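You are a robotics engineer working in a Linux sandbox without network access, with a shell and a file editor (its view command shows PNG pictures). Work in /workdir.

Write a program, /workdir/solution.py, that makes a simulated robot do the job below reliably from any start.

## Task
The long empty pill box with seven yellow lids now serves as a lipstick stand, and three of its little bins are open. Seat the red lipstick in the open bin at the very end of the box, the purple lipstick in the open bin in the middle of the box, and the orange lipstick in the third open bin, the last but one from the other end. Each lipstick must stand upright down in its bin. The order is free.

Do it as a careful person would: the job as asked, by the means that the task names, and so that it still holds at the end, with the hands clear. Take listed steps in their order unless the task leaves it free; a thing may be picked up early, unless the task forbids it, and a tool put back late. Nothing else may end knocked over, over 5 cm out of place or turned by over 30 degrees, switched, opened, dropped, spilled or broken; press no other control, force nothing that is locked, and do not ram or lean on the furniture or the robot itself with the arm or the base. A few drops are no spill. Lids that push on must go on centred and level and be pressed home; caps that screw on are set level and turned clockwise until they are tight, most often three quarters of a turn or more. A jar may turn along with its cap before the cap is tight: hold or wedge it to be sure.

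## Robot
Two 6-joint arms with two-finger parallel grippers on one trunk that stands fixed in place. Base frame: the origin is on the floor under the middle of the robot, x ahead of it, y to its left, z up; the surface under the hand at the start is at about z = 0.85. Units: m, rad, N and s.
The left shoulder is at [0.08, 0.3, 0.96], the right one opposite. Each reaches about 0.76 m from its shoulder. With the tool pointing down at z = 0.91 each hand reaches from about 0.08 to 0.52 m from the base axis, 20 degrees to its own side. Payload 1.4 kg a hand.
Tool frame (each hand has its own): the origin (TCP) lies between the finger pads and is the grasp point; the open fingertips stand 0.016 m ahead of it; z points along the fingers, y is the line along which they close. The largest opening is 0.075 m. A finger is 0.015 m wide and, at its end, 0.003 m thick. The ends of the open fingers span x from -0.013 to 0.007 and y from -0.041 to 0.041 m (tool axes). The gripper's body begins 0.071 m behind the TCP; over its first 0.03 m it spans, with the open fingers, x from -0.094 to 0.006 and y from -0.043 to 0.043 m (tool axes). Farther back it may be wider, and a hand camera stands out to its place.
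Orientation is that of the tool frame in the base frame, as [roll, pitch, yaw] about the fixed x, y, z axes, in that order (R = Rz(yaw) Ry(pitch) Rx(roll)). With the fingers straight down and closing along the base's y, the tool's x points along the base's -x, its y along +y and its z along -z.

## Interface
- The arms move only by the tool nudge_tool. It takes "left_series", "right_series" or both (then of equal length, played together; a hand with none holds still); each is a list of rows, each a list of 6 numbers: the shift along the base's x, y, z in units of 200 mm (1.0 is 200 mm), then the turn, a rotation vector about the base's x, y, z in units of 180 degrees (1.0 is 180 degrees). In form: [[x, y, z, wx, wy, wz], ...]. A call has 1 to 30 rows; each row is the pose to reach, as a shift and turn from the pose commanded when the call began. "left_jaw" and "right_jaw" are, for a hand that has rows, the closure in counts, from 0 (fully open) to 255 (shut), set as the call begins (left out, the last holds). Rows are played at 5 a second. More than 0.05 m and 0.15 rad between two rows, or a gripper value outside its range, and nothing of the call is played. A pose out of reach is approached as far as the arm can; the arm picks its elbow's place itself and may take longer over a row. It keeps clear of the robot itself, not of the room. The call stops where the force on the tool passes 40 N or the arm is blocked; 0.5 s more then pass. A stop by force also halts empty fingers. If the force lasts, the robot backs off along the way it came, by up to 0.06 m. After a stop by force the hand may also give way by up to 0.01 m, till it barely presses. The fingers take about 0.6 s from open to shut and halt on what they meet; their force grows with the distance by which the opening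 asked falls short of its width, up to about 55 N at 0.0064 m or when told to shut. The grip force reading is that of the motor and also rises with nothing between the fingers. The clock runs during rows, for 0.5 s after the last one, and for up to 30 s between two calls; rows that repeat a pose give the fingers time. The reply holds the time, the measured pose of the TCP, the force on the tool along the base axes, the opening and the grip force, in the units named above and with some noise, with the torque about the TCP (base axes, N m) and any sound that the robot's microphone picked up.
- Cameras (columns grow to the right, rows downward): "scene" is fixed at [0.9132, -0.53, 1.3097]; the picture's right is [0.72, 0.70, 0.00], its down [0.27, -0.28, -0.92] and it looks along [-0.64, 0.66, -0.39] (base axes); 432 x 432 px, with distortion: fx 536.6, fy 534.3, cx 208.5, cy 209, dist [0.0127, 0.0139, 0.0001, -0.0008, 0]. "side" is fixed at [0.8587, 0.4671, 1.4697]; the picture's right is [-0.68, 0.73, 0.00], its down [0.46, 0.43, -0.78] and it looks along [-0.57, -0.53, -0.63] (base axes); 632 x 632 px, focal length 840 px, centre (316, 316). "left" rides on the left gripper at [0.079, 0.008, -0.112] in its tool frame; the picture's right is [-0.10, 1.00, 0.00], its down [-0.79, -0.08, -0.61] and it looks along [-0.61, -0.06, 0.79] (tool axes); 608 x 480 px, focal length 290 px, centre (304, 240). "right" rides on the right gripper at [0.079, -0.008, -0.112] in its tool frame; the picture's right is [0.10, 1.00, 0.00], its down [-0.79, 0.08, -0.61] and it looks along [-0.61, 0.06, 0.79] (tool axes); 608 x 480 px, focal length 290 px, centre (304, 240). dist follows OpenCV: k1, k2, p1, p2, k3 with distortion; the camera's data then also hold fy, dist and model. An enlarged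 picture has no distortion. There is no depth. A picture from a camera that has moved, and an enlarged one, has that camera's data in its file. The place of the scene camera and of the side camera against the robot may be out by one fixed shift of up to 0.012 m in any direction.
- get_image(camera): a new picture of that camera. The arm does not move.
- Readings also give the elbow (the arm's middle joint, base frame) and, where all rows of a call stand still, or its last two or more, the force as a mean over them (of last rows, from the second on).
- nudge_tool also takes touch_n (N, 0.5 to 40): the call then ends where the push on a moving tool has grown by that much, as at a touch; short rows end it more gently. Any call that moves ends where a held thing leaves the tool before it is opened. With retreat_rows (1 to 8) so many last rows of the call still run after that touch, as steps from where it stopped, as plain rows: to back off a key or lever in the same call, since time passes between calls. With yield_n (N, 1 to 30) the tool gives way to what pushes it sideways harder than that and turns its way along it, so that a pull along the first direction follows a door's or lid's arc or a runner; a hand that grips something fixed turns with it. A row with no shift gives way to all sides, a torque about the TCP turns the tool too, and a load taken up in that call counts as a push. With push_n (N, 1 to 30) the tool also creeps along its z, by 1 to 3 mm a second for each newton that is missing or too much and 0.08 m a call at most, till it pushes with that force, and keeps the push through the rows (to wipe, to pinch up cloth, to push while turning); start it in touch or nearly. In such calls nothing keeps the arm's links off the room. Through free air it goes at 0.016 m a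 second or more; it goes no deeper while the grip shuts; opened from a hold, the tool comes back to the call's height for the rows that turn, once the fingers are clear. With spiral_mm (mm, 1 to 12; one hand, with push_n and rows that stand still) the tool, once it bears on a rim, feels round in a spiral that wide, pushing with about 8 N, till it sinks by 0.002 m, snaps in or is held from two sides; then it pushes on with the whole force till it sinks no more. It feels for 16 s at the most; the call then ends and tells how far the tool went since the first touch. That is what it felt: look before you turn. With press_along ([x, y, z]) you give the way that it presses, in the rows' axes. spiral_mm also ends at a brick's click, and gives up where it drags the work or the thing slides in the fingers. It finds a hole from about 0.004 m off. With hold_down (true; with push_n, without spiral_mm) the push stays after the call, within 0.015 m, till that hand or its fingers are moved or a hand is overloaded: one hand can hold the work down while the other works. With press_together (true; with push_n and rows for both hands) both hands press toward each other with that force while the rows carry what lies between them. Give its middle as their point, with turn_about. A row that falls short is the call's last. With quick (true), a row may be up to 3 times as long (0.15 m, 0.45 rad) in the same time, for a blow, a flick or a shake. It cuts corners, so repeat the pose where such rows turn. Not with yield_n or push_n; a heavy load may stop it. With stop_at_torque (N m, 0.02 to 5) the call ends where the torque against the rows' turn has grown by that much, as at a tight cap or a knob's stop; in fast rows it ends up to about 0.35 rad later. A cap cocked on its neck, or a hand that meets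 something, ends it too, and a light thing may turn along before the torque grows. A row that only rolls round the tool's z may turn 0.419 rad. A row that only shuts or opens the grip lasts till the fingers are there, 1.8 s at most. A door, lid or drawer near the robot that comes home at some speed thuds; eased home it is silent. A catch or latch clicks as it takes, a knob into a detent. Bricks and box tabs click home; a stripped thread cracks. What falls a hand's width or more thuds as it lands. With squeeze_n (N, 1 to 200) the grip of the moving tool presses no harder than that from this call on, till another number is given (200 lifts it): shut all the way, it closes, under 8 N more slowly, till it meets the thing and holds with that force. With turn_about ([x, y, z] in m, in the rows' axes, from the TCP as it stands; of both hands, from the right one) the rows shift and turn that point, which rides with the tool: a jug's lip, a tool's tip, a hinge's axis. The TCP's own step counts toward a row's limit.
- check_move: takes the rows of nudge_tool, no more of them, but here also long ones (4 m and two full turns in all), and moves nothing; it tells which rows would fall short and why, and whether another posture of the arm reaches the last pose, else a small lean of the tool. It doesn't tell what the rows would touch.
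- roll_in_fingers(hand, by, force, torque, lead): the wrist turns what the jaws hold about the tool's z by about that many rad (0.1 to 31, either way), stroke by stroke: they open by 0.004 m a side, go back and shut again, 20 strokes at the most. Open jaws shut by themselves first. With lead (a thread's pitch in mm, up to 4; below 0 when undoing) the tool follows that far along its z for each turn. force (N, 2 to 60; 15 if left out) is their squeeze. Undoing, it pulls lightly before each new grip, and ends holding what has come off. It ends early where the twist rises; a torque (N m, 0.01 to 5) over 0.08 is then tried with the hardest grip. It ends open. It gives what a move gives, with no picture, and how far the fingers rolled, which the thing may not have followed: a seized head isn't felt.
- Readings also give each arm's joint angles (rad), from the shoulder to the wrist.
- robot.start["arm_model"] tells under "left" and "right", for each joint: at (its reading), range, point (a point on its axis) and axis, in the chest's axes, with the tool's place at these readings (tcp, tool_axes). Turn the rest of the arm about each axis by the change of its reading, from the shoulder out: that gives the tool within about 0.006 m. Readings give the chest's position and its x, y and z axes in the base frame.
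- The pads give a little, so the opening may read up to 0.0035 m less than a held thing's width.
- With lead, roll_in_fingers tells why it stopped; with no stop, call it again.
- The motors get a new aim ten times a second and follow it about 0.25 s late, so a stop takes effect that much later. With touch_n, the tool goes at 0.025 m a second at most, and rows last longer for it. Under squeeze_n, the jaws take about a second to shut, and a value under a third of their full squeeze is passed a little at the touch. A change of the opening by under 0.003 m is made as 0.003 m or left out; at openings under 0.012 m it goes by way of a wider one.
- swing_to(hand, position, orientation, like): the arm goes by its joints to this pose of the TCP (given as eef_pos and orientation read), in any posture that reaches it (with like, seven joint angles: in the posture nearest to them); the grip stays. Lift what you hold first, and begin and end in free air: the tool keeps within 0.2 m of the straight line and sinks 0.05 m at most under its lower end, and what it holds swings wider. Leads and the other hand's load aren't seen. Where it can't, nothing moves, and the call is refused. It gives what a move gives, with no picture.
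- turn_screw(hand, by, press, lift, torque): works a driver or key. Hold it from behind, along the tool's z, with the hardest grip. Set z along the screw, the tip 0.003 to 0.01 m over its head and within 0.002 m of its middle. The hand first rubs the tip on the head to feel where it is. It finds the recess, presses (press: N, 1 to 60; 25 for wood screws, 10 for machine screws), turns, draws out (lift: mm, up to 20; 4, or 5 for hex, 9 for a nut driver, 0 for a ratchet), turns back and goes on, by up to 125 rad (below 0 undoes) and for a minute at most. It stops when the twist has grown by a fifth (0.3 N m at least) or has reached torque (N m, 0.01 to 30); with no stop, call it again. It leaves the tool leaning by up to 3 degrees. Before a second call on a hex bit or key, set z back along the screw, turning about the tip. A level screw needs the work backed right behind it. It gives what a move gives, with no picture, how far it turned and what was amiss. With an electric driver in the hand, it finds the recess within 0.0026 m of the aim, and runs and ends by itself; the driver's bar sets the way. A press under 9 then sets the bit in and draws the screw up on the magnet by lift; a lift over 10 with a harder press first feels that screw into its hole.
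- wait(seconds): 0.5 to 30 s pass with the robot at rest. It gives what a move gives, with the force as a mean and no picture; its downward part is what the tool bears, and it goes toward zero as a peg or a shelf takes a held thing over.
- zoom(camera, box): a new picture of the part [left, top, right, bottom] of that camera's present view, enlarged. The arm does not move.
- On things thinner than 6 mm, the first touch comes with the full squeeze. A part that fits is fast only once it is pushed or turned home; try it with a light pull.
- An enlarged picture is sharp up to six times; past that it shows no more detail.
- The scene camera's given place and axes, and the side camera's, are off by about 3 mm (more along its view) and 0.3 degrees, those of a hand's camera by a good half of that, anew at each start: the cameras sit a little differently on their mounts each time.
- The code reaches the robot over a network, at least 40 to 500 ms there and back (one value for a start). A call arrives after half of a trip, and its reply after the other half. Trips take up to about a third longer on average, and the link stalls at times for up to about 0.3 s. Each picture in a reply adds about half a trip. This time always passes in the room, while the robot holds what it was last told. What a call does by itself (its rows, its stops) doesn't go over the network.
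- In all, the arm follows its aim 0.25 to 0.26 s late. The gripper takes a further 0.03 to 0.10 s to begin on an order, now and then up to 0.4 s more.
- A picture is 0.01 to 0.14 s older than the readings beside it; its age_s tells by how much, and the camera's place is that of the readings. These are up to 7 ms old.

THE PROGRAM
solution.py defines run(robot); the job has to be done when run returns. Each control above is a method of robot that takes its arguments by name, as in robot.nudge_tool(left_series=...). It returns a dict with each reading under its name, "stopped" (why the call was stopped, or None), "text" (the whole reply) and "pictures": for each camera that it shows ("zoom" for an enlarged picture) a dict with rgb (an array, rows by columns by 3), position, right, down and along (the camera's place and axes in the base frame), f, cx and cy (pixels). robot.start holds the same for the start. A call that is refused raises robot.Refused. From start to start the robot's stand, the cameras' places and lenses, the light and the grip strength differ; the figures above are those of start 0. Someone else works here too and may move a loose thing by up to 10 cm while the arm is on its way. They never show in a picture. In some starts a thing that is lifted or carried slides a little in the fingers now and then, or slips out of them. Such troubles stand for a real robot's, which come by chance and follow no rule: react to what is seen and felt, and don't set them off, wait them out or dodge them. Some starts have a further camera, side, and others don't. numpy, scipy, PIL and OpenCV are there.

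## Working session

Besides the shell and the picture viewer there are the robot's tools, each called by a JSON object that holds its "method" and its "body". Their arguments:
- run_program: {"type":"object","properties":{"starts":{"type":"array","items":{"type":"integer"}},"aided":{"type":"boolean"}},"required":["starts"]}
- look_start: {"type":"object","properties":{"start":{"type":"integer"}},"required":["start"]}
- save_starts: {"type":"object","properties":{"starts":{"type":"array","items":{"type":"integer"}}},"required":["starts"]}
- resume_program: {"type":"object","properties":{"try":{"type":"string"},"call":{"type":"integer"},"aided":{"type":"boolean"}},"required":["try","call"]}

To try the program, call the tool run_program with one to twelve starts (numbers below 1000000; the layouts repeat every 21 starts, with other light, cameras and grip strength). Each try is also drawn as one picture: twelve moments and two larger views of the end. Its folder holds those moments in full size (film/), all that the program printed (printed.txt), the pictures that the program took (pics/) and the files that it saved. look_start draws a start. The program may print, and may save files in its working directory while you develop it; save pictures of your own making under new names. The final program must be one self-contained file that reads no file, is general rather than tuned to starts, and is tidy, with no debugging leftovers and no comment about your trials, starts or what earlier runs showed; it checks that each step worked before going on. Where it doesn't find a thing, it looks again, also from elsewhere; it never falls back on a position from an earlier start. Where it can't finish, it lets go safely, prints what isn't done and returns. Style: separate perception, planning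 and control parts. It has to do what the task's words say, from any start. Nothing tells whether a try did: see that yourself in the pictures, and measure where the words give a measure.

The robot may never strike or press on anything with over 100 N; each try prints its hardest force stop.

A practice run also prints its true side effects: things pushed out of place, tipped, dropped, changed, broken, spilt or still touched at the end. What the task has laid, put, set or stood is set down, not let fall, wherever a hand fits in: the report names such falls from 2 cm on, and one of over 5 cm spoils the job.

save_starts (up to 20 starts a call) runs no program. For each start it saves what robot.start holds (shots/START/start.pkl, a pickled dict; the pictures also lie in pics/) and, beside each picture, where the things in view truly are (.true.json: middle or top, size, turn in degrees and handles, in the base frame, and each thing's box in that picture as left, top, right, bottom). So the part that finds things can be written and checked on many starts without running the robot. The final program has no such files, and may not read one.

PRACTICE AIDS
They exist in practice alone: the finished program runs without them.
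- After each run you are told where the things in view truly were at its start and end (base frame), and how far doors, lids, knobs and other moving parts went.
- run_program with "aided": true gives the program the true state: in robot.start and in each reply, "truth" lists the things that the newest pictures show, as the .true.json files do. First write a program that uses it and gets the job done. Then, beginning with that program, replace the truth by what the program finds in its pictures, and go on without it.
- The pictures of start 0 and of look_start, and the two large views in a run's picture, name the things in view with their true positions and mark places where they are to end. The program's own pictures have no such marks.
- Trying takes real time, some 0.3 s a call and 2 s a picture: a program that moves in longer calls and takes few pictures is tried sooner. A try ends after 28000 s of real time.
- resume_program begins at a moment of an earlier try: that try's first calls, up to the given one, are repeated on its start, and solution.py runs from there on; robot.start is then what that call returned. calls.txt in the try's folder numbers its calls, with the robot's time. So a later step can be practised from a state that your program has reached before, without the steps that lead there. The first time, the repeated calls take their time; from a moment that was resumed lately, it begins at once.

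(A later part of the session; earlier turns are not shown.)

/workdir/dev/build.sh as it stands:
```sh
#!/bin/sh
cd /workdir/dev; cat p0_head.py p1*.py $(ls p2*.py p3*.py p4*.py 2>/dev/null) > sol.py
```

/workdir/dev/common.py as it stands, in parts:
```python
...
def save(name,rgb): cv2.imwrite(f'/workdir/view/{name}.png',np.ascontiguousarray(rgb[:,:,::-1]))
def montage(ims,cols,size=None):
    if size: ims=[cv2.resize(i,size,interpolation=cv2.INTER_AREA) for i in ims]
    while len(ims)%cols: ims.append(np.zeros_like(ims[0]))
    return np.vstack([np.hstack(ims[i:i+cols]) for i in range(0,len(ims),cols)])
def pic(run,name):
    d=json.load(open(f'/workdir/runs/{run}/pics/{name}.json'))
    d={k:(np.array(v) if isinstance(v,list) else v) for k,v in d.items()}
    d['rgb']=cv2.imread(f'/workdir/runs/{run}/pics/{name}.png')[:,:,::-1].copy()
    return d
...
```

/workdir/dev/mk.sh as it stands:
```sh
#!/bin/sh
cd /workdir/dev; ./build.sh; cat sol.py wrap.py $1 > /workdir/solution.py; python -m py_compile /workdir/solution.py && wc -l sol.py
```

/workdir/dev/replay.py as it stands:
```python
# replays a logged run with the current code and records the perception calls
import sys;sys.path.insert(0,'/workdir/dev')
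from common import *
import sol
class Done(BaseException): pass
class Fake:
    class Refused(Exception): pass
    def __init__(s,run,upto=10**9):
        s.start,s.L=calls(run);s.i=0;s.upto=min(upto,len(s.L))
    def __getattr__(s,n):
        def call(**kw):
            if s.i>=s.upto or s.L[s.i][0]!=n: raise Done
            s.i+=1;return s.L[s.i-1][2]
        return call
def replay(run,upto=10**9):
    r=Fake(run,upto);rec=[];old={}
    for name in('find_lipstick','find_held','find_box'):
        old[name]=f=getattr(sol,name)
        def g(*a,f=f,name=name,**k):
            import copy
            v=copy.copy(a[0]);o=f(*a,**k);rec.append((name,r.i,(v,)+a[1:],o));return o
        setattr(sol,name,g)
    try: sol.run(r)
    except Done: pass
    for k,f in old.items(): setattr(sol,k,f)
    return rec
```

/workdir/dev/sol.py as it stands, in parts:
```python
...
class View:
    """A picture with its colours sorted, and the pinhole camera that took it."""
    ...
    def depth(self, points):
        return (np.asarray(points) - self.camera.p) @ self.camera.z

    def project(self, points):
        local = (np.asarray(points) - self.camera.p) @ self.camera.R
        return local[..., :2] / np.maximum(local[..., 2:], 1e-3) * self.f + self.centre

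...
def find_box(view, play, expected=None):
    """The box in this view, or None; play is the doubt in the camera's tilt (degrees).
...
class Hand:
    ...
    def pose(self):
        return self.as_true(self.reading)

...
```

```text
truly, at the start (base frame, m): red lipstick middle [0.48, 0.12, 0.882], turned -90.0 degrees; monday cell of the morning pill box top [0.58, 0.095, 0.853], turned -90.0 degrees; purple lipstick middle [0.48, 0.0, 0.882], turned -90.0 degrees; thursday cell of the morning pill box top [0.58, 0.0, 0.853], turned -90.0 degrees; orange lipstick middle [0.48, -0.12, 0.882], turned -90.0 degrees; saturday cell of the morning pill box top [0.58, -0.063, 0.853], turned -90.0 degrees; lipstick cap middle [0.48, 0.12, 0.899], turned -90.0 degrees; lipstick cap middle [0.48, -0.12, 0.899], turned -90.0 degrees; oils drawer middle [0.571, 0.314, 0.716], slid to 0.0 (shut 0.0, open 0.312); cuticle pusher middle [0.655, 0.298, 0.854], turned -86.0 degrees; sunday lid of the morning pill box middle [0.577, -0.095, 0.872], turned to -0.0 degrees (shut 0.0, open 115.0); rechargeable battery middle [0.672, -0.259, 0.857], turned 80.0 degrees; battery drawer middle [0.571, -0.164, 0.716], slid to 0.0 (shut 0.0, open 0.312); rechargeable battery middle [0.672, -0.199, 0.857], turned -82.0 degrees; monday lid of the morning pill box middle [0.611, 0.095, 0.892], turned to 115.0 degrees (shut 0.0, open 115.0); tuesday lid of the morning pill box middle [0.577, 0.064, 0.872], turned to -0.0 degrees (shut 0.0, open 115.0)
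truly, at the end (base frame, m): red lipstick middle [0.575, 0.096, 0.885], turned -70.0 degrees; monday cell of the morning pill box top [0.58, 0.095, 0.853], turned -90.0 degrees; purple lipstick middle [0.58, -0.002, 0.885], turned -113.0 degrees; thursday cell of the morning pill box top [0.58, 0.0, 0.853], turned -90.0 degrees; orange lipstick middle [0.579, -0.064, 0.885], turned -108.0 degrees; saturday cell of the morning pill box top [0.58, -0.063, 0.853], turned -90.0 degrees; lipstick cap middle [0.575, 0.096, 0.902], turned -70.0 degrees; sunday lid of the morning pill box middle [0.576, -0.095, 0.872], turned to -0.0 degrees (shut 0.0, open 115.0); cuticle pusher middle [0.655, 0.298, 0.854], turned -86.0 degrees; lipstick cap middle [0.579, -0.064, 0.902], turned -108.0 degrees; monday lid of the morning pill box middle [0.611, 0.095, 0.892], turned to 115.0 degrees (shut 0.0, open 115.0); rechargeable battery middle [0.672, -0.259, 0.857], turned 80.0 degrees; tuesday lid of the morning pill box middle [0.576, 0.064, 0.872], turned to -0.0 degrees (shut 0.0, open 115.0); rechargeable battery middle [0.672, -0.199, 0.857], turned -82.0 degrees; saturday lid of the morning pill box middle [0.611, -0.063, 0.892], turned to 115.0 degrees (shut 0.0, open 115.0); rechargeable battery middle [0.688, -0.291, 0.857], turned -70.0 degrees
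truly, parts that move: oils drawer slides from 0 (shut) to 312 (open) mm: 0 at the start, 0 to 0 on the way, 0 at the end; sunday lid of the morning pill box turns from 0 (shut) to 115 (open) degrees: -0 at the start, -0 to -0 on the way, -0 at the end; battery drawer slides from 0 (shut) to 312 (open) mm: 0 at the start, 0 to 0 on the way, 0 at the end; monday lid of the morning pill box turns from 0 (shut) to 115 (open) degrees: 115 at the start, 115 to 115 on the way, 115 at the end; tuesday lid of the morning pill box turns from 0 (shut) to 115 (open) degrees: -0 at the start, -0 to -0 on the way, -0 at the end; monday lid of the evening pill box turns from 0 (shut) to 115 (open) degrees: -0 at the start, -0 to -0 on the way, -0 at the end; saturday lid of the morning pill box turns from 0 (shut) to 115 (open) degrees: 115 at the start, 115 to 115 on the way, 115 at the end; wednesday lid of the morning pill box turns from 0 (shut) to 115 (open) degrees: -0 at the start, -0 to -0 on the way, -0 at the end
All three lipsticks stand in their bins.

start 104: the program ran to its end; ended at 164 s after 83 calls; force stops 0; side effects: none; picture: runs/024_start104/film.png
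truly, at the start (base frame, m): red lipstick middle [0.48, 0.12, 0.882], turned -90.0 degrees; monday cell of the morning pill box top [0.58, 0.095, 0.853], turned -90.0 degrees; purple lipstick middle [0.48, 0.0, 0.882], turned -90.0 degrees; thursday cell of the morning pill box top [0.58, 0.0, 0.853], turned -90.0 degrees; orange lipstick middle [0.48, -0.12, 0.882], turned -90.0 degrees; saturday cell of the morning pill box top [0.58, -0.063, 0.853], turned -90.0 degrees; lipstick cap middle [0.48, 0.12, 0.899], turned -90.0 degrees; lipstick cap middle [0.48, -0.12, 0.899], turned -90.0 degrees; oils drawer middle [0.571, 0.314, 0.716], slid to 0.0 (shut 0.0, open 0.312); cuticle pusher middle [0.655, 0.298, 0.854], turned -86.0 degrees; sunday lid of the morning pill box middle [0.577, -0.095, 0.872], turned to -0.0 degrees (shut 0.0, open 115.0); battery drawer middle [0.571, -0.164, 0.716], slid to 0.0 (shut 0.0, open 0.312); rechargeable battery middle [0.672, -0.259, 0.857], turned 80.0 degrees; rechargeable battery middle [0.688, -0.291, 0.857], turned -70.0 degrees; monday lid of the morning pill box middle [0.611, 0.095, 0.892], turned to 115.0 degrees (shut 0.0, open 115.0); tuesday lid of the morning pill box middle [0.577, 0.064, 0.872], turned to -0.0 degrees (shut 0.0, open 115.0)
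truly, at the end (base frame, m): red lipstick middle [0.577, 0.098, 0.885], turned -79.0 degrees; monday cell of the morning pill box top [0.58, 0.095, 0.853], turned -90.0 degrees; purple lipstick middle [0.581, 0.001, 0.885], turned -69.0 degrees; thursday cell of the morning pill box top [0.58, 0.0, 0.853], turned -90.0 degrees; orange lipstick middle [0.579, -0.064, 0.885], turned -101.0 degrees; saturday cell of the morning pill box top [0.58, -0.063, 0.853], turned -90.0 degrees; lipstick cap middle [0.577, 0.098, 0.902], turned -79.0 degrees; sunday lid of the morning pill box middle [0.577, -0.095, 0.872], turned to -0.0 degrees (shut 0.0, open 115.0); lipstick cap middle [0.579, -0.064, 0.902], turned -101.0 degrees; cuticle pusher middle [0.655, 0.298, 0.854], turned -86.0 degrees; rechargeable battery middle [0.672, -0.259, 0.857], turned 80.0 degrees; monday lid of the morning pill box middle [0.611, 0.095, 0.892], turned to 115.0 degrees (shut 0.0, open 115.0); rechargeable battery middle [0.672, -0.199, 0.857], turned -82.0 degrees; saturday lid of the morning pill box middle [0.611, -0.063, 0.892], turned to 115.0 degrees (shut 0.0, open 115.0); tuesday lid of the morning pill box middle [0.577, 0.064, 0.872], turned to -0.0 degrees (shut 0.0, open 115.0); rechargeable battery middle [0.688, -0.291, 0.857], turned -70.0 degrees
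truly, parts that move: oils drawer slides from 0 (shut) to 312 (open) mm: 0 at the start, 0 to 0 on the way, 0 at the end; sunday lid of the morning pill box turns from 0 (shut) to 115 (open) degrees: -0 at the start, -0 to -0 on the way, -0 at the end; battery drawer slides from 0 (shut) to 312 (open) mm: 0 at the start, 0 to 0 on the way, 0 at the end; monday lid of the morning pill box turns from 0 (shut) to 115 (open) degrees: 115 at the start, 115 to 115 on the way, 115 at the end; tuesday lid of the morning pill box turns from 0 (shut) to 115 (open) degrees: -0 at the start, -0 to -0 on the way, -0 at the end; wednesday lid of the morning pill box turns from 0 (shut) to 115 (open) degrees: -0 at the start, -0 to -0 on the way, -0 at the end; thursday lid of the morning pill box turns from 0 (shut) to 115 (open) degrees: 115 at the start, 115 to 115 on the way, 115 at the end; friday lid of the morning pill box turns from 0 (shut) to 115 (open) degrees: -0 at the start, -0 to -0 on the way, -0 at the end
All three lipsticks stand in their bins.

start 105: the program ran to its end; ended at 156 s after 79 calls; force stops 0; side effects: none; picture: runs/024_start105/film.png
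truly, at the start (base frame, m): red lipstick middle [0.48, 0.17, 0.882], turned -90.0 degrees; monday cell of the morning pill box top [0.58, 0.145, 0.853], turned -90.0 degrees; purple lipstick middle [0.48, 0.05, 0.882], turned -90.0 degrees; thursday cell of the morning pill box top [0.58, 0.05, 0.853], turned -90.0 degrees; orange lipstick middle [0.48, -0.07, 0.882], turned -90.0 degrees; saturday cell of the morning pill box top [0.58, -0.013, 0.853], turned -90.0 degrees; lipstick cap middle [0.48, 0.17, 0.899], turned -90.0 degrees; lipstick cap middle [0.48, -0.07, 0.899], turned -90.0 degrees; oils drawer middle [0.571, 0.364, 0.716], slid to 0.0 (shut 0.0, open 0.312); monday lid of the evening pill box middle [0.466, -0.555, 0.872], turned to -0.0 degrees (shut 0.0, open 115.0); tuesday lid of the morning pill box middle [0.577, 0.114, 0.872], turned to -0.0 degrees (shut 0.0, open 115.0); cuticle pusher middle [0.655, 0.348, 0.854], turned -86.0 degrees; lipstick cap middle [0.48, 0.05, 0.899], turned -90.0 degrees; monday lid of the morning pill box middle [0.611, 0.145, 0.892], turned to 115.0 degrees (shut 0.0, open 115.0); wednesday lid of the morning pill box middle [0.577, 0.082, 0.872], turned to -0.0 degrees (shut 0.0, open 115.0); calcium tablet middle [0.658, -0.417, 0.857], turned -90.0 degrees
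truly, at the end (base frame, m): red lipstick middle [0.578, 0.147, 0.885], turned -80.0 degrees; monday cell of the morning pill box top [0.58, 0.145, 0.853], turned -90.0 degrees; purple lipstick middle [0.578, 0.051, 0.885], turned -80.0 degrees; thursday cell of the morning pill box top [0.58, 0.05, 0.853], turned -90.0 degrees; orange lipstick middle [0.579, -0.013, 0.885], turned -109.0 degrees; saturday cell of the morning pill box top [0.58, -0.013, 0.853], turned -90.0 degrees; lipstick cap middle [0.578, 0.147, 0.902], turned -80.0 degrees; monday lid of the morning pill box middle [0.611, 0.145, 0.892], turned to 115.0 degrees (shut 0.0, open 115.0); tuesday lid of the morning pill box middle [0.577, 0.114, 0.872], turned to -0.0 degrees (shut 0.0, open 115.0); cuticle pusher middle [0.655, 0.348, 0.854], turned -86.0 degrees; wednesday lid of the morning pill box middle [0.577, 0.082, 0.872], turned to -0.0 degrees (shut 0.0, open 115.0); monday lid of the evening pill box middle [0.466, -0.555, 0.872], turned to -0.0 degrees (shut 0.0, open 115.0); lipstick cap middle [0.578, 0.051, 0.902], turned -80.0 degrees; rechargeable battery middle [0.672, -0.209, 0.857], turned 80.0 degrees; sunday lid of the morning pill box middle [0.577, -0.045, 0.872], turned to -0.0 degrees (shut 0.0, open 115.0); toothbrush switch middle [0.724, 0.19, 0.947], slid to -0.0 (shut 0.0, open 0.008)
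truly, parts that move: oils drawer slides from 0 (shut) to 312 (open) mm: 0 at the start, 0 to 0 on the way, 0 at the end; monday lid of the evening pill box turns from 0 (shut) to 115 (open) degrees: -0 at the start, -0 to -0 on the way, -0 at the end; tuesday lid of the morning pill box turns from 0 (shut) to 115 (open) degrees: -0 at the start, -0 to -0 on the way, -0 at the end; monday lid of the morning pill box turns from 0 (shut) to 115 (open) degrees: 115 at the start, 115 to 115 on the way, 115 at the end; wednesday lid of the morning pill box turns from 0 (shut) to 115 (open) degrees: -0 at the start, -0 to -0 on the way, -0 at the end; tuesday lid of the evening pill box turns from 0 (shut) to 115 (open) degrees: -0 at the start, -0 to -0 on the way, -0 at the end; thursday lid of the morning pill box turns from 0 (shut) to 115 (open) degrees: 115 at the start, 115 to 115 on the way, 115 at the end; friday lid of the morning pill box turns from 0 (shut) to 115 (open) degrees: -0 at the start, -0 to -0 on the way, -0 at the end
All three lipsticks stand in their bins.

start 106: the program ran to its end; ended at 168 s after 85 calls; force stops 0; side effects: none; picture: runs/024_start106/film.png
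truly, at the start (base frame, m): red lipstick middle [0.53, 0.12, 0.882], turned -90.0 degrees; monday cell of the morning pill box top [0.63, 0.095, 0.853], turned -90.0 degrees; purple lipstick middle [0.53, 0.0, 0.882], turned -90.0 degrees; thursday cell of the morning pill box top [0.63, 0.0, 0.853], turned -90.0 degrees; orange lipstick middle [0.53, -0.12, 0.882], turned -90.0 degrees; saturday cell of the morning pill box top [0.63, -0.063, 0.853], turned -90.0 degrees; lipstick cap middle [0.53, -0.12, 0.899], turned -90.0 degrees; lipstick cap middle [0.53, 0.12, 0.899], turned -90.0 degrees; oils drawer middle [0.621, 0.314, 0.716], slid to 0.0 (shut 0.0, open 0.312); sunday lid of the morning pill box middle [0.627, -0.095, 0.872], turned to -0.0 degrees (shut 0.0, open 115.0); battery drawer middle [0.621, -0.164, 0.716], slid to 0.0 (shut 0.0, open 0.312); cuticle pusher middle [0.705, 0.298, 0.854], turned -86.0 degrees; lipstick cap middle [0.53, 0.0, 0.899], turned -90.0 degrees; rechargeable battery middle [0.722, -0.259, 0.857], turned 80.0 degrees; monday lid of the evening pill box middle [0.516, -0.605, 0.872], turned to -0.0 degrees (shut 0.0, open 115.0); tuesday lid of the morning pill box middle [0.627, 0.064, 0.872], turned to -0.0 degrees (shut 0.0, open 115.0)
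truly, at the end (base frame, m): red lipstick middle [0.632, 0.096, 0.885], turned -90.0 degrees; monday cell of the morning pill box top [0.63, 0.095, 0.853], turned -90.0 degrees; purple lipstick middle [0.632, 0.001, 0.885], turned -90.0 degrees; thursday cell of the morning pill box top [0.63, 0.0, 0.853], turned -90.0 degrees; orange lipstick middle [0.631, -0.064, 0.885], turned -101.0 degrees; saturday cell of the morning pill box top [0.63, -0.063, 0.853], turned -90.0 degrees; sunday lid of the morning pill box middle [0.627, -0.095, 0.872], turned to -0.0 degrees (shut 0.0, open 115.0); lipstick cap middle [0.632, 0.096, 0.902], turned -90.0 degrees; lipstick cap middle [0.631, -0.064, 0.902], turned -101.0 degrees; cuticle pusher middle [0.705, 0.298, 0.854], turned -86.0 degrees; rechargeable battery middle [0.722, -0.259, 0.857], turned 80.0 degrees; monday lid of the morning pill box middle [0.661, 0.095, 0.892], turned to 115.0 degrees (shut 0.0, open 115.0); saturday lid of the morning pill box middle [0.661, -0.063, 0.892], turned to 115.0 degrees (shut 0.0, open 115.0); tuesday lid of the morning pill box middle [0.627, 0.064, 0.872], turned to -0.0 degrees (shut 0.0, open 115.0); rechargeable battery middle [0.722, -0.199, 0.857], turned -82.0 degrees; friday lid of the morning pill box middle [0.627, -0.032, 0.872], turned to -0.0 degrees (shut 0.0, open 115.0)
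truly, parts that move: oils drawer slides from 0 (shut) to 312 (open) mm: 0 at the start, 0 to 0 on the way, 0 at the end; sunday lid of the morning pill box turns from 0 (shut) to 115 (open) degrees: -0 at the start, -0 to -0 on the way, -0 at the end; battery drawer slides from 0 (shut) to 312 (open) mm: 0 at the start, 0 to 0 on the way, 0 at the end; monday lid of the evening pill box turns from 0 (shut) to 115 (open) degrees: -0 at the start, -0 to -0 on the way, -0 at the end; tuesday lid of the morning pill box turns from 0 (shut) to 115 (open) degrees: -0 at the start, -0 to -0 on the way, -0 at the end; monday lid of the morning pill box turns from 0 (shut) to 115 (open) degrees: 115 at the start, 115 to 115 on the way, 115 at the end; saturday lid of the morning pill box turns from 0 (shut) to 115 (open) degrees: 115 at the start, 115 to 115 on the way, 115 at the end; wednesday lid of the morning pill box turns from 0 (shut) to 115 (open) degrees: -0 at the start, -0 to -0 on the way, -0 at the end
All three lipsticks stand in their bins.

start 107: the program ran to its end; ended at 165 s after 80 calls; force stops 0; side effects: none; picture: runs/024_start107/film.png
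truly, at the start (base frame, m): red lipstick middle [0.48, 0.12, 0.882], turned -90.0 degrees; monday cell of the morning pill box top [0.58, 0.095, 0.853], turned -90.0 degrees; purple lipstick middle [0.48, 0.0, 0.882], turned -90.0 degrees; thursday cell of the morning pill box top [0.58, 0.0, 0.853], turned -90.0 degrees; orange lipstick middle [0.48, -0.12, 0.882], turned -90.0 degrees; saturday cell of the morning pill box top [0.58, -0.063, 0.853], turned -90.0 degrees; lipstick cap middle [0.48, -0.12, 0.899], turned -90.0 degrees; lipstick cap middle [0.48, 0.12, 0.899], turned -90.0 degrees; oils drawer middle [0.571, 0.314, 0.716], slid to 0.0 (shut 0.0, open 0.312); cuticle pusher middle [0.655, 0.298, 0.854], turned -86.0 degrees; sunday lid of the morning pill box middle [0.577, -0.095, 0.872], turned to -0.0 degrees (shut 0.0, open 115.0); battery drawer middle [0.571, -0.164, 0.716], slid to 0.0 (shut 0.0, open 0.312); rechargeable battery middle [0.672, -0.259, 0.857], turned 80.0 degrees; rechargeable battery middle [0.672, -0.199, 0.857], turned -82.0 degrees; monday lid of the morning pill box middle [0.611, 0.095, 0.892], turned to 115.0 degrees (shut 0.0, open 115.0); tuesday lid of the morning pill box middle [0.577, 0.064, 0.872], turned to -0.0 degrees (shut 0.0, open 115.0)
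truly, at the end (base frame, m): red lipstick middle [0.582, 0.097, 0.885], turned -80.0 degrees; monday cell of the morning pill box top [0.58, 0.095, 0.853], turned -90.0 degrees; purple lipstick middle [0.577, -0.002, 0.885], turned -93.0 degrees; thursday cell of the morning pill box top [0.58, 0.0, 0.853], turned -90.0 degrees; orange lipstick middle [0.58, -0.066, 0.885], turned -101.0 degrees; saturday cell of the morning pill box top [0.58, -0.063, 0.853], turned -90.0 degrees; lipstick cap middle [0.582, 0.097, 0.902], turned -80.0 degrees; sunday lid of the morning pill box middle [0.577, -0.095, 0.872], turned to -0.0 degrees (shut 0.0, open 115.0); lipstick cap middle [0.58, -0.066, 0.902], turned -101.0 degrees; cuticle pusher middle [0.655, 0.298, 0.854], turned -86.0 degrees; rechargeable battery middle [0.672, -0.259, 0.857], turned 80.0 degrees; monday lid of the morning pill box middle [0.611, 0.095, 0.892], turned to 115.0 degrees (shut 0.0, open 115.0); rechargeable battery middle [0.672, -0.199, 0.857], turned -82.0 degrees; rechargeable battery middle [0.688, -0.291, 0.857], turned -70.0 degrees; saturday lid of the morning pill box middle [0.611, -0.063, 0.892], turned to 115.0 degrees (shut 0.0, open 115.0); tuesday lid of the morning pill box middle [0.577, 0.064, 0.872], turned to -0.0 degrees (shut 0.0, open 115.0)
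truly, parts that move: oils drawer slides from 0 (shut) to 312 (open) mm: 0 at the start, 0 to 0 on the way, 0 at the end; sunday lid of the morning pill box turns from 0 (shut) to 115 (open) degrees: -0 at the start, -0 to -0 on the way, -0 at the end; battery drawer slides from 0 (shut) to 312 (open) mm: 0 at the start, 0 to 0 on the way, 0 at the end; monday lid of the morning pill box turns from 0 (shut) to 115 (open) degrees: 115 at the start, 115 to 115 on the way, 115 at the end; tuesday lid of the morning pill box turns from 0 (shut) to 115 (open) degrees: -0 at the start, -0 to -0 on the way, -0 at the end; monday lid of the evening pill box turns from 0 (shut) to 115 (open) degrees: -0 at the start, -0 to -0 on the way, -0 at the end; saturday lid of the morning pill box turns from 0 (shut) to 115 (open) degrees: 115 at the start, 115 to 115 on the way, 115 at the end; wednesday lid of the morning pill box turns from 0 (shut) to 115 (open) degrees: -0 at the start, -0 to -0 on the way, -0 at the end
All three lipsticks stand in their bins.

start 108: the program ran to its end; ended at 186 s after 85 calls; force stops 0; side effects: none; picture: runs/024_start108/film.png
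truly, at the start (base frame, m): red lipstick middle [0.48, 0.17, 0.882], turned -90.0 degrees; monday cell of the morning pill box top [0.58, 0.145, 0.853], turned -90.0 degrees; purple lipstick middle [0.48, 0.05, 0.882], turned -90.0 degrees; thursday cell of the morning pill box top [0.58, 0.05, 0.853], turned -90.0 degrees; orange lipstick middle [0.48, -0.07, 0.882], turned -90.0 degrees; saturday cell of the morning pill box top [0.58, -0.013, 0.853], turned -90.0 degrees; lipstick cap middle [0.48, 0.17, 0.899], turned -90.0 degrees; lipstick cap middle [0.48, -0.07, 0.899], turned -90.0 degrees; tuesday lid of the morning pill box middle [0.577, 0.114, 0.872], turned to -0.0 degrees (shut 0.0, open 115.0); monday lid of the morning pill box middle [0.611, 0.145, 0.892], turned to 115.0 degrees (shut 0.0, open 115.0); lipstick cap middle [0.48, 0.05, 0.899], turned -90.0 degrees; cuticle pusher middle [0.655, 0.348, 0.854], turned -86.0 degrees; wednesday lid of the morning pill box middle [0.577, 0.082, 0.872], turned to -0.0 degrees (shut 0.0, open 115.0); rechargeable battery middle [0.672, -0.209, 0.857], turned 80.0 degrees; rechargeable battery middle [0.688, -0.241, 0.857], turned -70.0 degrees; battery drawer middle [0.571, -0.114, 0.716], slid to 0.0 (shut 0.0, open 0.312)
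truly, at the end (base frame, m): red lipstick middle [0.58, 0.147, 0.885], turned -82.0 degrees; monday cell of the morning pill box top [0.58, 0.145, 0.853], turned -90.0 degrees; purple lipstick middle [0.578, 0.05, 0.885], turned -68.0 degrees; thursday cell of the morning pill box top [0.58, 0.05, 0.853], turned -90.0 degrees; orange lipstick middle [0.582, -0.014, 0.885], turned -113.0 degrees; saturday cell of the morning pill box top [0.58, -0.013, 0.853], turned -90.0 degrees; lipstick cap middle [0.58, 0.147, 0.902], turned -82.0 degrees; monday lid of the morning pill box middle [0.611, 0.145, 0.892], turned to 115.0 degrees (shut 0.0, open 115.0); tuesday lid of the morning pill box middle [0.576, 0.114, 0.872], turned to -0.0 degrees (shut 0.0, open 115.0); cuticle pusher middle [0.655, 0.348, 0.854], turned -86.0 degrees; wednesday lid of the morning pill box middle [0.576, 0.082, 0.872], turned to -0.0 degrees (shut 0.0, open 115.0); lipstick cap middle [0.578, 0.05, 0.902], turned -68.0 degrees; rechargeable battery middle [0.672, -0.209, 0.857], turned 80.0 degrees; calcium tablet middle [0.658, -0.417, 0.857], turned -90.0 degrees; rechargeable battery middle [0.688, -0.241, 0.857], turned -70.0 degrees; sunday lid of the morning pill box middle [0.576, -0.045, 0.872], turned to -0.0 degrees (shut 0.0, open 115.0)
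truly, parts that move: tuesday lid of the morning pill box turns from 0 (shut) to 115 (open) degrees: -0 at the start, -0 to -0 on the way, -0 at the end; monday lid of the morning pill box turns from 0 (shut) to 115 (open) degrees: 115 at the start, 115 to 115 on the way, 115 at the end; wednesday lid of the morning pill box turns from 0 (shut) to 115 (open) degrees: -0 at the start, -0 to -0 on the way, -0 at the end; battery drawer slides from 0 (shut) to 312 (open) mm: 0 at the start, 0 to 0 on the way, 0 at the end; toothbrush switch slides from 0 (shut) to 8 (open) mm: -0 at the start, -0 to -0 on the way, -0 at the end; thursday lid of the morning pill box turns from 0 (shut) to 115 (open) degrees: 115 at the start, 115 to 115 on the way, 115 at the end; monday lid of the evening pill box turns from 0 (shut) to 115 (open) degrees: -0 at the start, -0 to -0 on the way, -0 at the end; friday lid of the morning pill box turns from 0 (shut) to 115 (open) degrees: -0 at the start, -0 to -0 on the way, -0 at the end
All three lipsticks stand in their bins.

start 109: the program ran to its end; ended at 172 s after 81 calls; force stops 0; side effects: none; picture: runs/024_start109/film.png
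truly, at the start (base frame, m): red lipstick middle [0.53, 0.12, 0.882], turned -90.0 degrees; monday cell of the morning pill box top [0.63, 0.095, 0.853], turned -90.0 degrees; purple lipstick middle [0.53, 0.0, 0.882], turned -90.0 degrees; thursday cell of the morning pill box top [0.63, 0.0, 0.853], turned -90.0 degrees; orange lipstick middle [0.53, -0.12, 0.882], turned -90.0 degrees; saturday cell of the morning pill box top [0.63, -0.063, 0.853], turned -90.0 degrees; lipstick cap middle [0.53, -0.12, 0.899], turned -90.0 degrees; lipstick cap middle [0.53, 0.12, 0.899], turned -90.0 degrees; oils drawer middle [0.621, 0.314, 0.716], slid to 0.0 (shut 0.0, open 0.312); sunday lid of the morning pill box middle [0.627, -0.095, 0.872], turned to -0.0 degrees (shut 0.0, open 115.0); battery drawer middle [0.621, -0.164, 0.716], slid to 0.0 (shut 0.0, open 0.312); rechargeable battery middle [0.722, -0.259, 0.857], turned 80.0 degrees; lipstick cap middle [0.53, 0.0, 0.899], turned -90.0 degrees; tuesday lid of the morning pill box middle [0.627, 0.064, 0.872], turned to -0.0 degrees (shut 0.0, open 115.0); monday lid of the morning pill box middle [0.661, 0.095, 0.892], turned to 115.0 degrees (shut 0.0, open 115.0); rechargeable battery middle [0.722, -0.199, 0.857], turned -82.0 degrees
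truly, at the end (base frame, m): red lipstick middle [0.629, 0.095, 0.885], turned -71.0 degrees; monday cell of the morning pill box top [0.63, 0.095, 0.853], turned -90.0 degrees; purple lipstick middle [0.63, 0.0, 0.885], turned -91.0 degrees; thursday cell of the morning pill box top [0.63, 0.0, 0.853], turned -90.0 degrees; orange lipstick middle [0.63, -0.064, 0.885], turned -106.0 degrees; saturday cell of the morning pill box top [0.63, -0.063, 0.853], turned -90.0 degrees; lipstick cap middle [0.629, 0.095, 0.902], turned -71.0 degrees; sunday lid of the morning pill box middle [0.627, -0.095, 0.872], turned to -0.0 degrees (shut 0.0, open 115.0); lipstick cap middle [0.63, -0.064, 0.902], turned -106.0 degrees; cuticle pusher middle [0.705, 0.298, 0.854], turned -86.0 degrees; monday lid of the morning pill box middle [0.661, 0.095, 0.892], turned to 115.0 degrees (shut 0.0, open 115.0); tuesday lid of the morning pill box middle [0.627, 0.063, 0.872], turned to -0.0 degrees (shut 0.0, open 115.0); rechargeable battery middle [0.722, -0.259, 0.857], turned 80.0 degrees; saturday lid of the morning pill box middle [0.661, -0.063, 0.892], turned to 115.0 degrees (shut 0.0, open 115.0); rechargeable battery middle [0.722, -0.199, 0.857], turned -82.0 degrees; friday lid of the morning pill box middle [0.627, -0.032, 0.872], turned to -0.0 degrees (shut 0.0, open 115.0)
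truly, parts that move: oils drawer slides from 0 (shut) to 312 (open) mm: 0 at the start, 0 to 0 on the way, 0 at the end; sunday lid of the morning pill box turns from 0 (shut) to 115 (open) degrees: -0 at the start, -0 to -0 on the way, -0 at the end; battery drawer slides from 0 (shut) to 312 (open) mm: 0 at the start, 0 to 0 on the way, 0 at the end; tuesday lid of the morning pill box turns from 0 (shut) to 115 (open) degrees: -0 at the start, -0 to -0 on the way, -0 at the end; monday lid of the morning pill box turns from 0 (shut) to 115 (open) degrees: 115 at the start, 115 to 115 on the way, 115 at the end; saturday lid of the morning pill box turns from 0 (shut) to 115 (open) degrees: 115 at the start, 115 to 115 on the way, 115 at the end; friday lid of the morning pill box turns from 0 (shut) to 115 (open) degrees: -0 at the start, -0 to -0 on the way, -0 at the end; monday lid of the evening pill box turns from 0 (shut) to 115 (open) degrees: -0 at the start, -0 to -0 on the way, -0 at the end
All three lipsticks stand in their bins.

start 110: the program ran to its end; ended at 351 s after 185 calls; force stops 0; side effects: none; picture: runs/024_start110/film.png
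truly, at the start (base frame, m): red lipstick middle [0.48, 0.12, 0.882], turned -90.0 degrees; monday cell of the morning pill box top [0.58, 0.095, 0.853], turned -90.0 degrees; purple lipstick middle [0.48, 0.0, 0.882], turned -90.0 degrees; thursday cell of the morning pill box top [0.58, 0.0, 0.853], turned -90.0 degrees; orange lipstick middle [0.48, -0.12, 0.882], turned -90.0 degrees; saturday cell of the morning pill box top [0.58, -0.063, 0.853], turned -90.0 degrees; lipstick cap middle [0.48, 0.12, 0.899], turned -90.0 degrees; lipstick cap middle [0.48, -0.12, 0.899], turned -90.0 degrees; oils drawer middle [0.571, 0.314, 0.716], slid to 0.0 (shut 0.0, open 0.312); cuticle pusher middle [0.655, 0.298, 0.854], turned -86.0 degrees; sunday lid of the morning pill box middle [0.577, -0.095, 0.872], turned to -0.0 degrees (shut 0.0, open 115.0); battery drawer middle [0.571, -0.164, 0.716], slid to 0.0 (shut 0.0, open 0.312); monday lid of the morning pill box middle [0.611, 0.095, 0.892], turned to 115.0 degrees (shut 0.0, open 115.0); tuesday lid of the morning pill box middle [0.577, 0.064, 0.872], turned to -0.0 degrees (shut 0.0, open 115.0); calcium tablet middle [0.658, -0.467, 0.857], turned -90.0 degrees; lipstick cap middle [0.48, 0.0, 0.899], turned -90.0 degrees
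truly, at the end (base frame, m): red lipstick middle [0.58, 0.096, 0.885], turned -80.0 degrees; monday cell of the morning pill box top [0.58, 0.095, 0.853], turned -90.0 degrees; purple lipstick middle [0.582, 0.0, 0.885], turned -64.0 degrees; thursday cell of the morning pill box top [0.58, 0.0, 0.853], turned -90.0 degrees; orange lipstick middle [0.579, -0.065, 0.885], turned -12.0 degrees; saturday cell of the morning pill box top [0.58, -0.064, 0.853], turned -90.0 degrees; sunday lid of the morning pill box middle [0.577, -0.095, 0.872], turned to -0.0 degrees (shut 0.0, open 115.0); lipstick cap middle [0.58, 0.096, 0.902], turned -80.0 degrees; lipstick cap middle [0.579, -0.065, 0.902], turned -12.0 degrees; cuticle pusher middle [0.655, 0.298, 0.854], turned -86.0 degrees; rechargeable battery middle [0.672, -0.259, 0.857], turned 80.0 degrees; monday lid of the morning pill box middle [0.611, 0.095, 0.892], turned to 115.0 degrees (shut 0.0, open 115.0); saturday lid of the morning pill box middle [0.611, -0.064, 0.892], turned to 115.0 degrees (shut 0.0, open 115.0); rechargeable battery middle [0.672, -0.199, 0.857], turned -82.0 degrees; rechargeable battery middle [0.688, -0.291, 0.857], turned -70.0 degrees; rechargeable battery middle [0.688, -0.229, 0.857], turned -102.0 degrees
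truly, parts that move: oils drawer slides from 0 (shut) to 312 (open) mm: 0 at the start, 0 to 0 on the way, 0 at the end; sunday lid of the morning pill box turns from 0 (shut) to 115 (open) degrees: -0 at the start, -0 to -0 on the way, -0 at the end; battery drawer slides from 0 (shut) to 312 (open) mm: 0 at the start, 0 to 0 on the way, 0 at the end; monday lid of the morning pill box turns from 0 (shut) to 115 (open) degrees: 115 at the start, 115 to 115 on the way, 115 at the end; tuesday lid of the morning pill box turns from 0 (shut) to 115 (open) degrees: -0 at the start, -0 to -0 on the way, -0 at the end; saturday lid of the morning pill box turns from 0 (shut) to 115 (open) degrees: 115 at the start, 115 to 115 on the way, 115 at the end; friday lid of the morning pill box turns from 0 (shut) to 115 (open) degrees: -0 at the start, -0 to -0 on the way, -0 at the end; wednesday lid of the morning pill box turns from 0 (shut) to 115 (open) degrees: -0 at the start, -0 to -0 on the way, -0 at the end
Looking afresh: stopped in row 14 (right hand): the held thing left the tool; the commanded pose is now the measured one.
Looking afresh: the orange lipstick is not where it was.
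Looking afresh: there is no way to take the orange lipstick.
Looking afresh: the orange lipstick is not where it was.
Looking afresh: stopped in row 7 (right hand): the held thing left the tool; the commanded pose is now the measured one.
All three lipsticks stand in their bins.

start 111: the program ran to its end; ended at 183 s after 100 calls; force stops 0; side effects: none; picture: runs/024_start111/film.png
truly, at the start (base frame, m): red lipstick middle [0.48, 0.17, 0.882], turned -90.0 degrees; monday cell of the morning pill box top [0.58, 0.145, 0.853], turned -90.0 degrees; purple lipstick middle [0.48, 0.05, 0.882], turned -90.0 degrees; thursday cell of the morning pill box top [0.58, 0.05, 0.853], turned -90.0 degrees; orange lipstick middle [0.48, -0.07, 0.882], turned -90.0 degrees; saturday cell of the morning pill box top [0.58, -0.013, 0.853], turned -90.0 degrees; lipstick cap middle [0.48, 0.17, 0.899], turned -90.0 degrees; lipstick cap middle [0.48, -0.07, 0.899], turned -90.0 degrees; tuesday lid of the morning pill box middle [0.577, 0.114, 0.872], turned to -0.0 degrees (shut 0.0, open 115.0); cuticle pusher middle [0.655, 0.348, 0.854], turned -86.0 degrees; monday lid of the evening pill box middle [0.466, -0.555, 0.872], turned to -0.0 degrees (shut 0.0, open 115.0); monday lid of the morning pill box middle [0.611, 0.145, 0.892], turned to 115.0 degrees (shut 0.0, open 115.0); lipstick cap middle [0.48, 0.05, 0.899], turned -90.0 degrees; wednesday lid of the morning pill box middle [0.577, 0.082, 0.872], turned to -0.0 degrees (shut 0.0, open 115.0); calcium tablet middle [0.658, -0.417, 0.857], turned -90.0 degrees; rechargeable battery middle [0.672, -0.209, 0.857], turned 80.0 degrees
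truly, at the end (base frame, m): red lipstick middle [0.577, 0.147, 0.885], turned -87.0 degrees; monday cell of the morning pill box top [0.58, 0.145, 0.853], turned -90.0 degrees; purple lipstick middle [0.579, 0.051, 0.885], turned -76.0 degrees; thursday cell of the morning pill box top [0.58, 0.05, 0.853], turned -90.0 degrees; orange lipstick middle [0.578, -0.012, 0.885], turned -114.0 degrees; saturday cell of the morning pill box top [0.58, -0.013, 0.853], turned -90.0 degrees; lipstick cap middle [0.577, 0.147, 0.902], turned -87.0 degrees; monday lid of the morning pill box middle [0.611, 0.145, 0.892], turned to 115.0 degrees (shut 0.0, open 115.0); tuesday lid of the morning pill box middle [0.577, 0.114, 0.872], turned to -0.0 degrees (shut 0.0, open 115.0); cuticle pusher middle [0.655, 0.348, 0.854], turned -86.0 degrees; wednesday lid of the morning pill box middle [0.577, 0.082, 0.872], turned to -0.0 degrees (shut 0.0, open 115.0); monday lid of the evening pill box middle [0.466, -0.555, 0.872], turned to -0.0 degrees (shut 0.0, open 115.0); lipstick cap middle [0.579, 0.051, 0.902], turned -76.0 degrees; rechargeable battery middle [0.672, -0.209, 0.857], turned 80.0 degrees; calcium tablet middle [0.658, -0.417, 0.857], turned -90.0 degrees; sunday lid of the morning pill box middle [0.577, -0.045, 0.872], turned to -0.0 degrees (shut 0.0, open 115.0)
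truly, parts that move: tuesday lid of the morning pill box turns from 0 (shut) to 115 (open) degrees: -0 at the start, -0 to -0 on the way, -0 at the end; monday lid of the evening pill box turns from 0 (shut) to 115 (open) degrees: -0 at the start, -0 to -0 on the way, -0 at the end; monday lid of the morning pill box turns from 0 (shut) to 115 (open) degrees: 115 at the start, 115 to 115 on the way, 115 at the end; wednesday lid of the morning pill box turns from 0 (shut) to 115 (open) degrees: -0 at the start, -0 to -0 on the way, -0 at the end; tuesday lid of the evening pill box turns from 0 (shut) to 115 (open) degrees: -0 at the start, -0 to -0 on the way, -0 at the end; thursday lid of the morning pill box turns from 0 (shut) to 115 (open) degrees: 115 at the start, 115 to 115 on the way, 115 at the end; friday lid of the morning pill box turns from 0 (shut) to 115 (open) degrees: -0 at the start, -0 to -0 on the way, -0 at the end; thermometer key slides from 0 (shut) to 3 (open) mm: -0 at the start, -0 to -0 on the way, -0 at the end
All three lipsticks stand in their bins.
```

View /workdir/runs/024_start110/film.png

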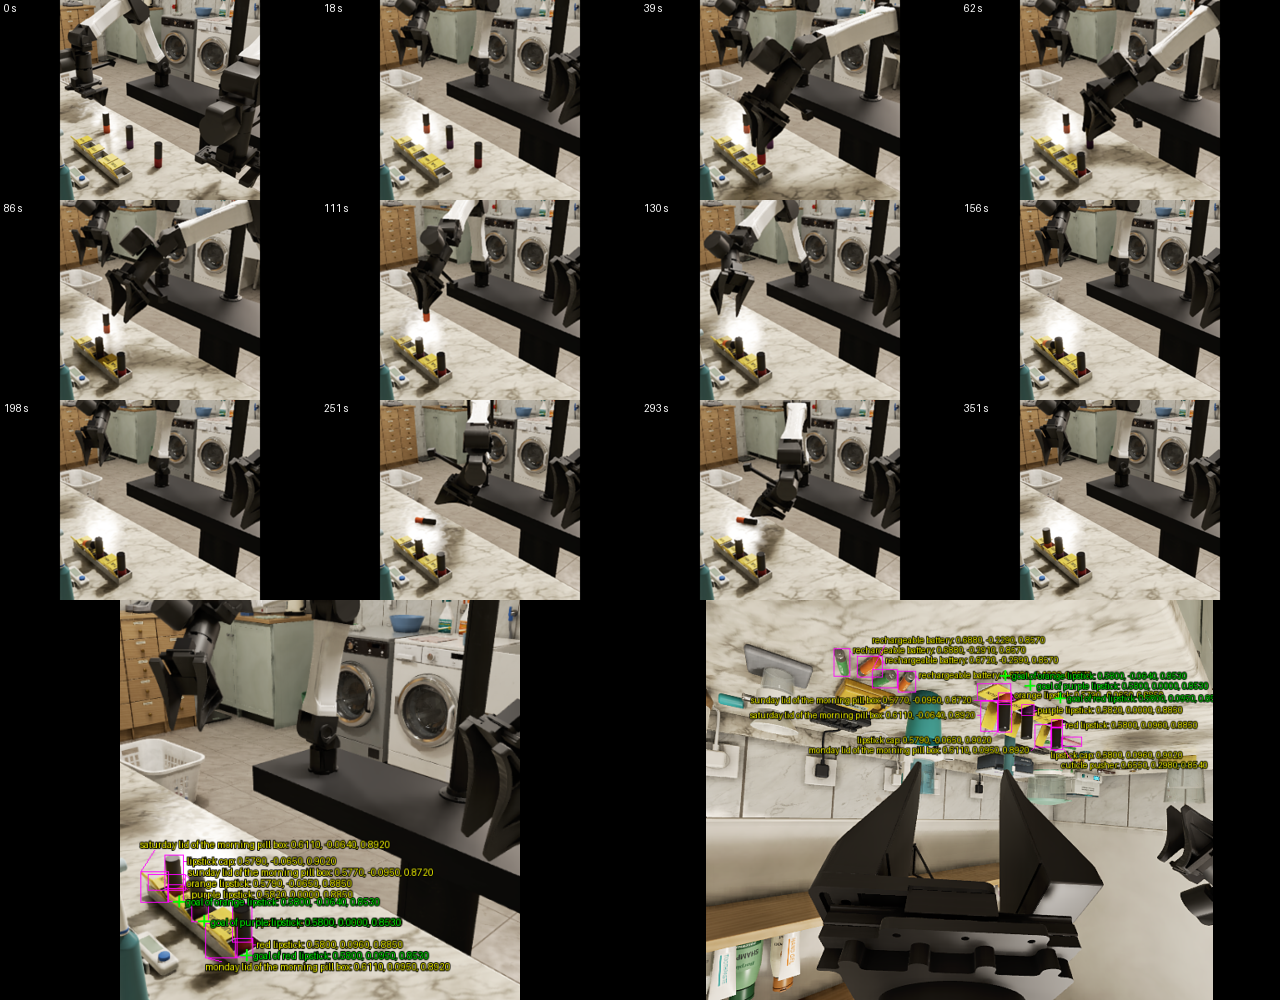

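```bash
cd /workdir/dev; ./mk.sh; ls ../runs/024_start110; grep -c . ../runs/024_start110/calls.txt; sed -n 55,60p ../runs/024_start110/calls.txt | cut -c1-150
```

```text
1389 sol.py
calls.txt
film
film.png
pics
printed.txt
solution.py
185
55 104.5 s nudge_tool
56 104.6 s get_image
57 108.7 s nudge_tool
58 111.1 s nudge_tool
59 111.2 s get_image
60 115.1 s nudge_tool
```

{"method": "run_program", "body": {"starts": [110]}}

```text
start 110: the program ran to its end; ended at 150 s after 76 calls; force stops 0; side effects: none; picture: runs/025_start110/film.png
truly, at the start (base frame, m): red lipstick middle [0.48, 0.12, 0.882], turned -90.0 degrees; monday cell of the morning pill box top [0.58, 0.095, 0.853], turned -90.0 degrees; purple lipstick middle [0.48, 0.0, 0.882], turned -90.0 degrees; thursday cell of the morning pill box top [0.58, 0.0, 0.853], turned -90.0 degrees; orange lipstick middle [0.48, -0.12, 0.882], turned -90.0 degrees; saturday cell of the morning pill box top [0.58, -0.063, 0.853], turned -90.0 degrees; lipstick cap middle [0.48, 0.12, 0.899], turned -90.0 degrees; lipstick cap middle [0.48, -0.12, 0.899], turned -90.0 degrees; oils drawer middle [0.571, 0.314, 0.716], slid to 0.0 (shut 0.0, open 0.312); cuticle pusher middle [0.655, 0.298, 0.854], turned -86.0 degrees; sunday lid of the morning pill box middle [0.577, -0.095, 0.872], turned to -0.0 degrees (shut 0.0, open 115.0); battery drawer middle [0.571, -0.164, 0.716], slid to 0.0 (shut 0.0, open 0.312); monday lid of the morning pill box middle [0.611, 0.095, 0.892], turned to 115.0 degrees (shut 0.0, open 115.0); tuesday lid of the morning pill box middle [0.577, 0.064, 0.872], turned to -0.0 degrees (shut 0.0, open 115.0); calcium tablet middle [0.658, -0.467, 0.857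], turned -90.0 degrees; lipstick cap middle [0.48, 0.0, 0.899], turned -90.0 degrees
truly, at the end (base frame, m): red lipstick middle [0.578, 0.098, 0.885], turned -70.0 degrees; monday cell of the morning pill box top [0.58, 0.095, 0.853], turned -90.0 degrees; purple lipstick middle [0.58, 0.0, 0.885], turned -68.0 degrees; thursday cell of the morning pill box top [0.58, 0.0, 0.853], turned -90.0 degrees; orange lipstick middle [0.578, -0.064, 0.885], turned -107.0 degrees; saturday cell of the morning pill box top [0.58, -0.063, 0.853], turned -90.0 degrees; lipstick cap middle [0.578, 0.098, 0.902], turned -70.0 degrees; sunday lid of the morning pill box middle [0.577, -0.095, 0.872], turned to -0.0 degrees (shut 0.0, open 115.0); lipstick cap middle [0.578, -0.064, 0.902], turned -107.0 degrees; cuticle pusher middle [0.655, 0.298, 0.854], turned -86.0 degrees; rechargeable battery middle [0.672, -0.259, 0.857], turned 80.0 degrees; monday lid of the morning pill box middle [0.611, 0.095, 0.892], turned to 115.0 degrees (shut 0.0, open 115.0); rechargeable battery middle [0.672, -0.199, 0.857], turned -82.0 degrees; saturday lid of the morning pill box middle [0.611, -0.063, 0.892], turned to 115.0 degrees (shut 0.0, open 115.0); rechargeable battery middle [0.688, -0.291, 0.857], turned -70.0 degrees; tuesday lid of the morning pill box middle [0.577, 0.064, 0.872], turned to -0.0 degrees (shut 0.0, open 115.0)
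truly, parts that move: oils drawer slides from 0 (shut) to 312 (open) mm: 0 at the start, 0 to 0 on the way, 0 at the end; sunday lid of the morning pill box turns from 0 (shut) to 115 (open) degrees: -0 at the start, -0 to -0 on the way, -0 at the end; battery drawer slides from 0 (shut) to 312 (open) mm: 0 at the start, 0 to 0 on the way, 0 at the end; monday lid of the morning pill box turns from 0 (shut) to 115 (open) degrees: 115 at the start, 115 to 115 on the way, 115 at the end; tuesday lid of the morning pill box turns from 0 (shut) to 115 (open) degrees: -0 at the start, -0 to -0 on the way, -0 at the end; saturday lid of the morning pill box turns from 0 (shut) to 115 (open) degrees: 115 at the start, 115 to 115 on the way, 115 at the end; friday lid of the morning pill box turns from 0 (shut) to 115 (open) degrees: -0 at the start, -0 to -0 on the way, -0 at the end; wednesday lid of the morning pill box turns from 0 (shut) to 115 (open) degrees: -0 at the start, -0 to -0 on the way, -0 at the end
38 Looking afresh: stopped in row 15 (left hand): the held thing left the tool; the commanded pose is now the measured one.
150 All three lipsticks stand in their bins.
```

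```bash
cd /workdir/dev; sed -n 58,135p ../runs/024_start110/calls.txt | awk '{printf "%s:%s%s ", $1,$2,substr($4,1,1)}'; echo; ls ../runs/024_start110/pics | grep png | tr '\n' ' '
```

```text
58:111.1n 59:111.2g 60:115.1n 61:116.3n 62:120.7n 63:120.8g 64:121.1g 65:121.4g 66:121.7g 67:126.7n 68:130.3n 69:130.4g 70:133.4n 71:133.5g 72:136.0n 73:136.1g 74:138.9n 75:144.1n 76:144.3g 77:144.6g 78:144.9g 79:145.3g 80:149.9n 81:150.0g 82:155.6n 83:155.6g 84:155.9g 85:156.3g 86:156.6g 87:161.3n 88:161.4g 89:168.5n 90:170.1n 91:173.9n 92:174.0g 93:176.9n 94:176.9g 95:179.4n 96:179.5g 97:182.3n 98:187.7n 99:187.8g 100:188.3g 101:188.7g 102:189.0g 103:193.7n 104:193.7g 105:198.4n 106:202.6n 107:202.7g 108:205.9n 109:211.0n 110:211.1g 111:213.9n 112:214.0g 113:216.5n 114:216.6g 115:220.7n 116:223.1n 117:223.2g 118:228.7n 119:228.8g 120:231.5n 121:232.5n 122:233.5n 123:234.5n 124:235.5n 125:236.5n 126:237.5n 127:237.6g 128:240.3n 129:244.3n 130:244.4g 131:247.6n 132:251.2n 133:251.3g 134:254.2n 135:255.2n 
000_left.png 000_right.png 000_scene.png 000_side.png 005_scene.png 006_side.png 007_left.png 008_right.png 012_left.png 015_left.png 017_left.png 021_left.png 024_left.png 030_left.png 034_left.png 038_left.png 040_left.png 043_left.png 047_left.png 049_left.png 052_left.png 058_left.png 062_left.png 068_right.png 070_right.png 073_right.png 077_right.png 082_scene.png 083_side.png 084_left.png 085_right.png 089_right.png 091_right.png 093_right.png 097_scene.png 098_side.png 099_left.png 100_right.png 102_left.png 105_scene.png 106_side.png 107_left.png 108_right.png 110_left.png 115_right.png 117_right.png 120_right.png 123_scene.png 124_side.png 125_left.png 126_right.png 128_left.png 132_right.png 136_right.png 138_right.png 140_right.png 144_right.png 146_right.png 155_right.png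 158_right.png 162_right.png 165_right.png 168_right.png 175_scene.png 176_side.png 177_left.png 178_right.png 182_right.png 185_right.png 187_right.png 190_right.png 194_right.png 197_right.png 199_right.png 201_right.png 206_right.png 210_right.png 213_left.png 217_right.png 
```

```bash
cd /workdir/dev; cat t_view.py; python - <<'E'
from common import *
from sol import *
ims=[]
for n in '082_scene 083_side 084_left 085_right 089_right 091_right 093_right 102_left 110_left 115_right 117_right 120_right'.split():
    p=pic('024_start110',n);v=View(p);b=find_box(v,4. if 'left' in n or 'right' in n else .3)
    c=v.project(b.pose([0,-.05,.02]) if b else np.array([.58,-.05,.88]));h=int(0.075*v.f/v.depth(np.array([.58,-.05,.88])))
    im=cv2.warpAffine(p['rgb'],np.array([[150/h,0,150-c[0]*150/h],[0,150/h,150-c[1]*150/h]]),(300,300),flags=cv2.INTER_CUBIC)
    cv2.putText(im,n,(3,14),0,.5,(0,0,255),1);ims.append(im)
save('v',montage(ims,4))
E
```

```text
import sys
from replay import *
from sol import *
def draw(v,poses,half=110,scale=3):
    im=(np.clip(v.rgb,0,1)*255).astype(np.uint8);c=np.clip(v.project(poses[0]([0,0,.035])),half,v.size-half).astype(int)
    im=cv2.resize(im[c[1]-half:c[1]+half,c[0]-half:c[0]+half],None,fx=scale,fy=scale,interpolation=cv2.INTER_CUBIC)
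    for p,col in zip(poses,((0,255,0),(0,200,255))):
        for h in(0,SEAM,LENGTH):
            for q in (v.project(p(ring(RADIUS,h,36)))-c+half+.5)*scale: cv2.circle(im,(int(q[0]),int(q[1])),1,col,-1)
    return im
if __name__=='__main__':
    run,colour=sys.argv[1:3];want=list(map(int,sys.argv[3:]))
    s,L=calls(run);ims=[]
    for i in want:
        p=list(L[i-1][2]['pictures'].values())[0];ims.append(p['rgb'])
    save('v',montage(ims,2))
```

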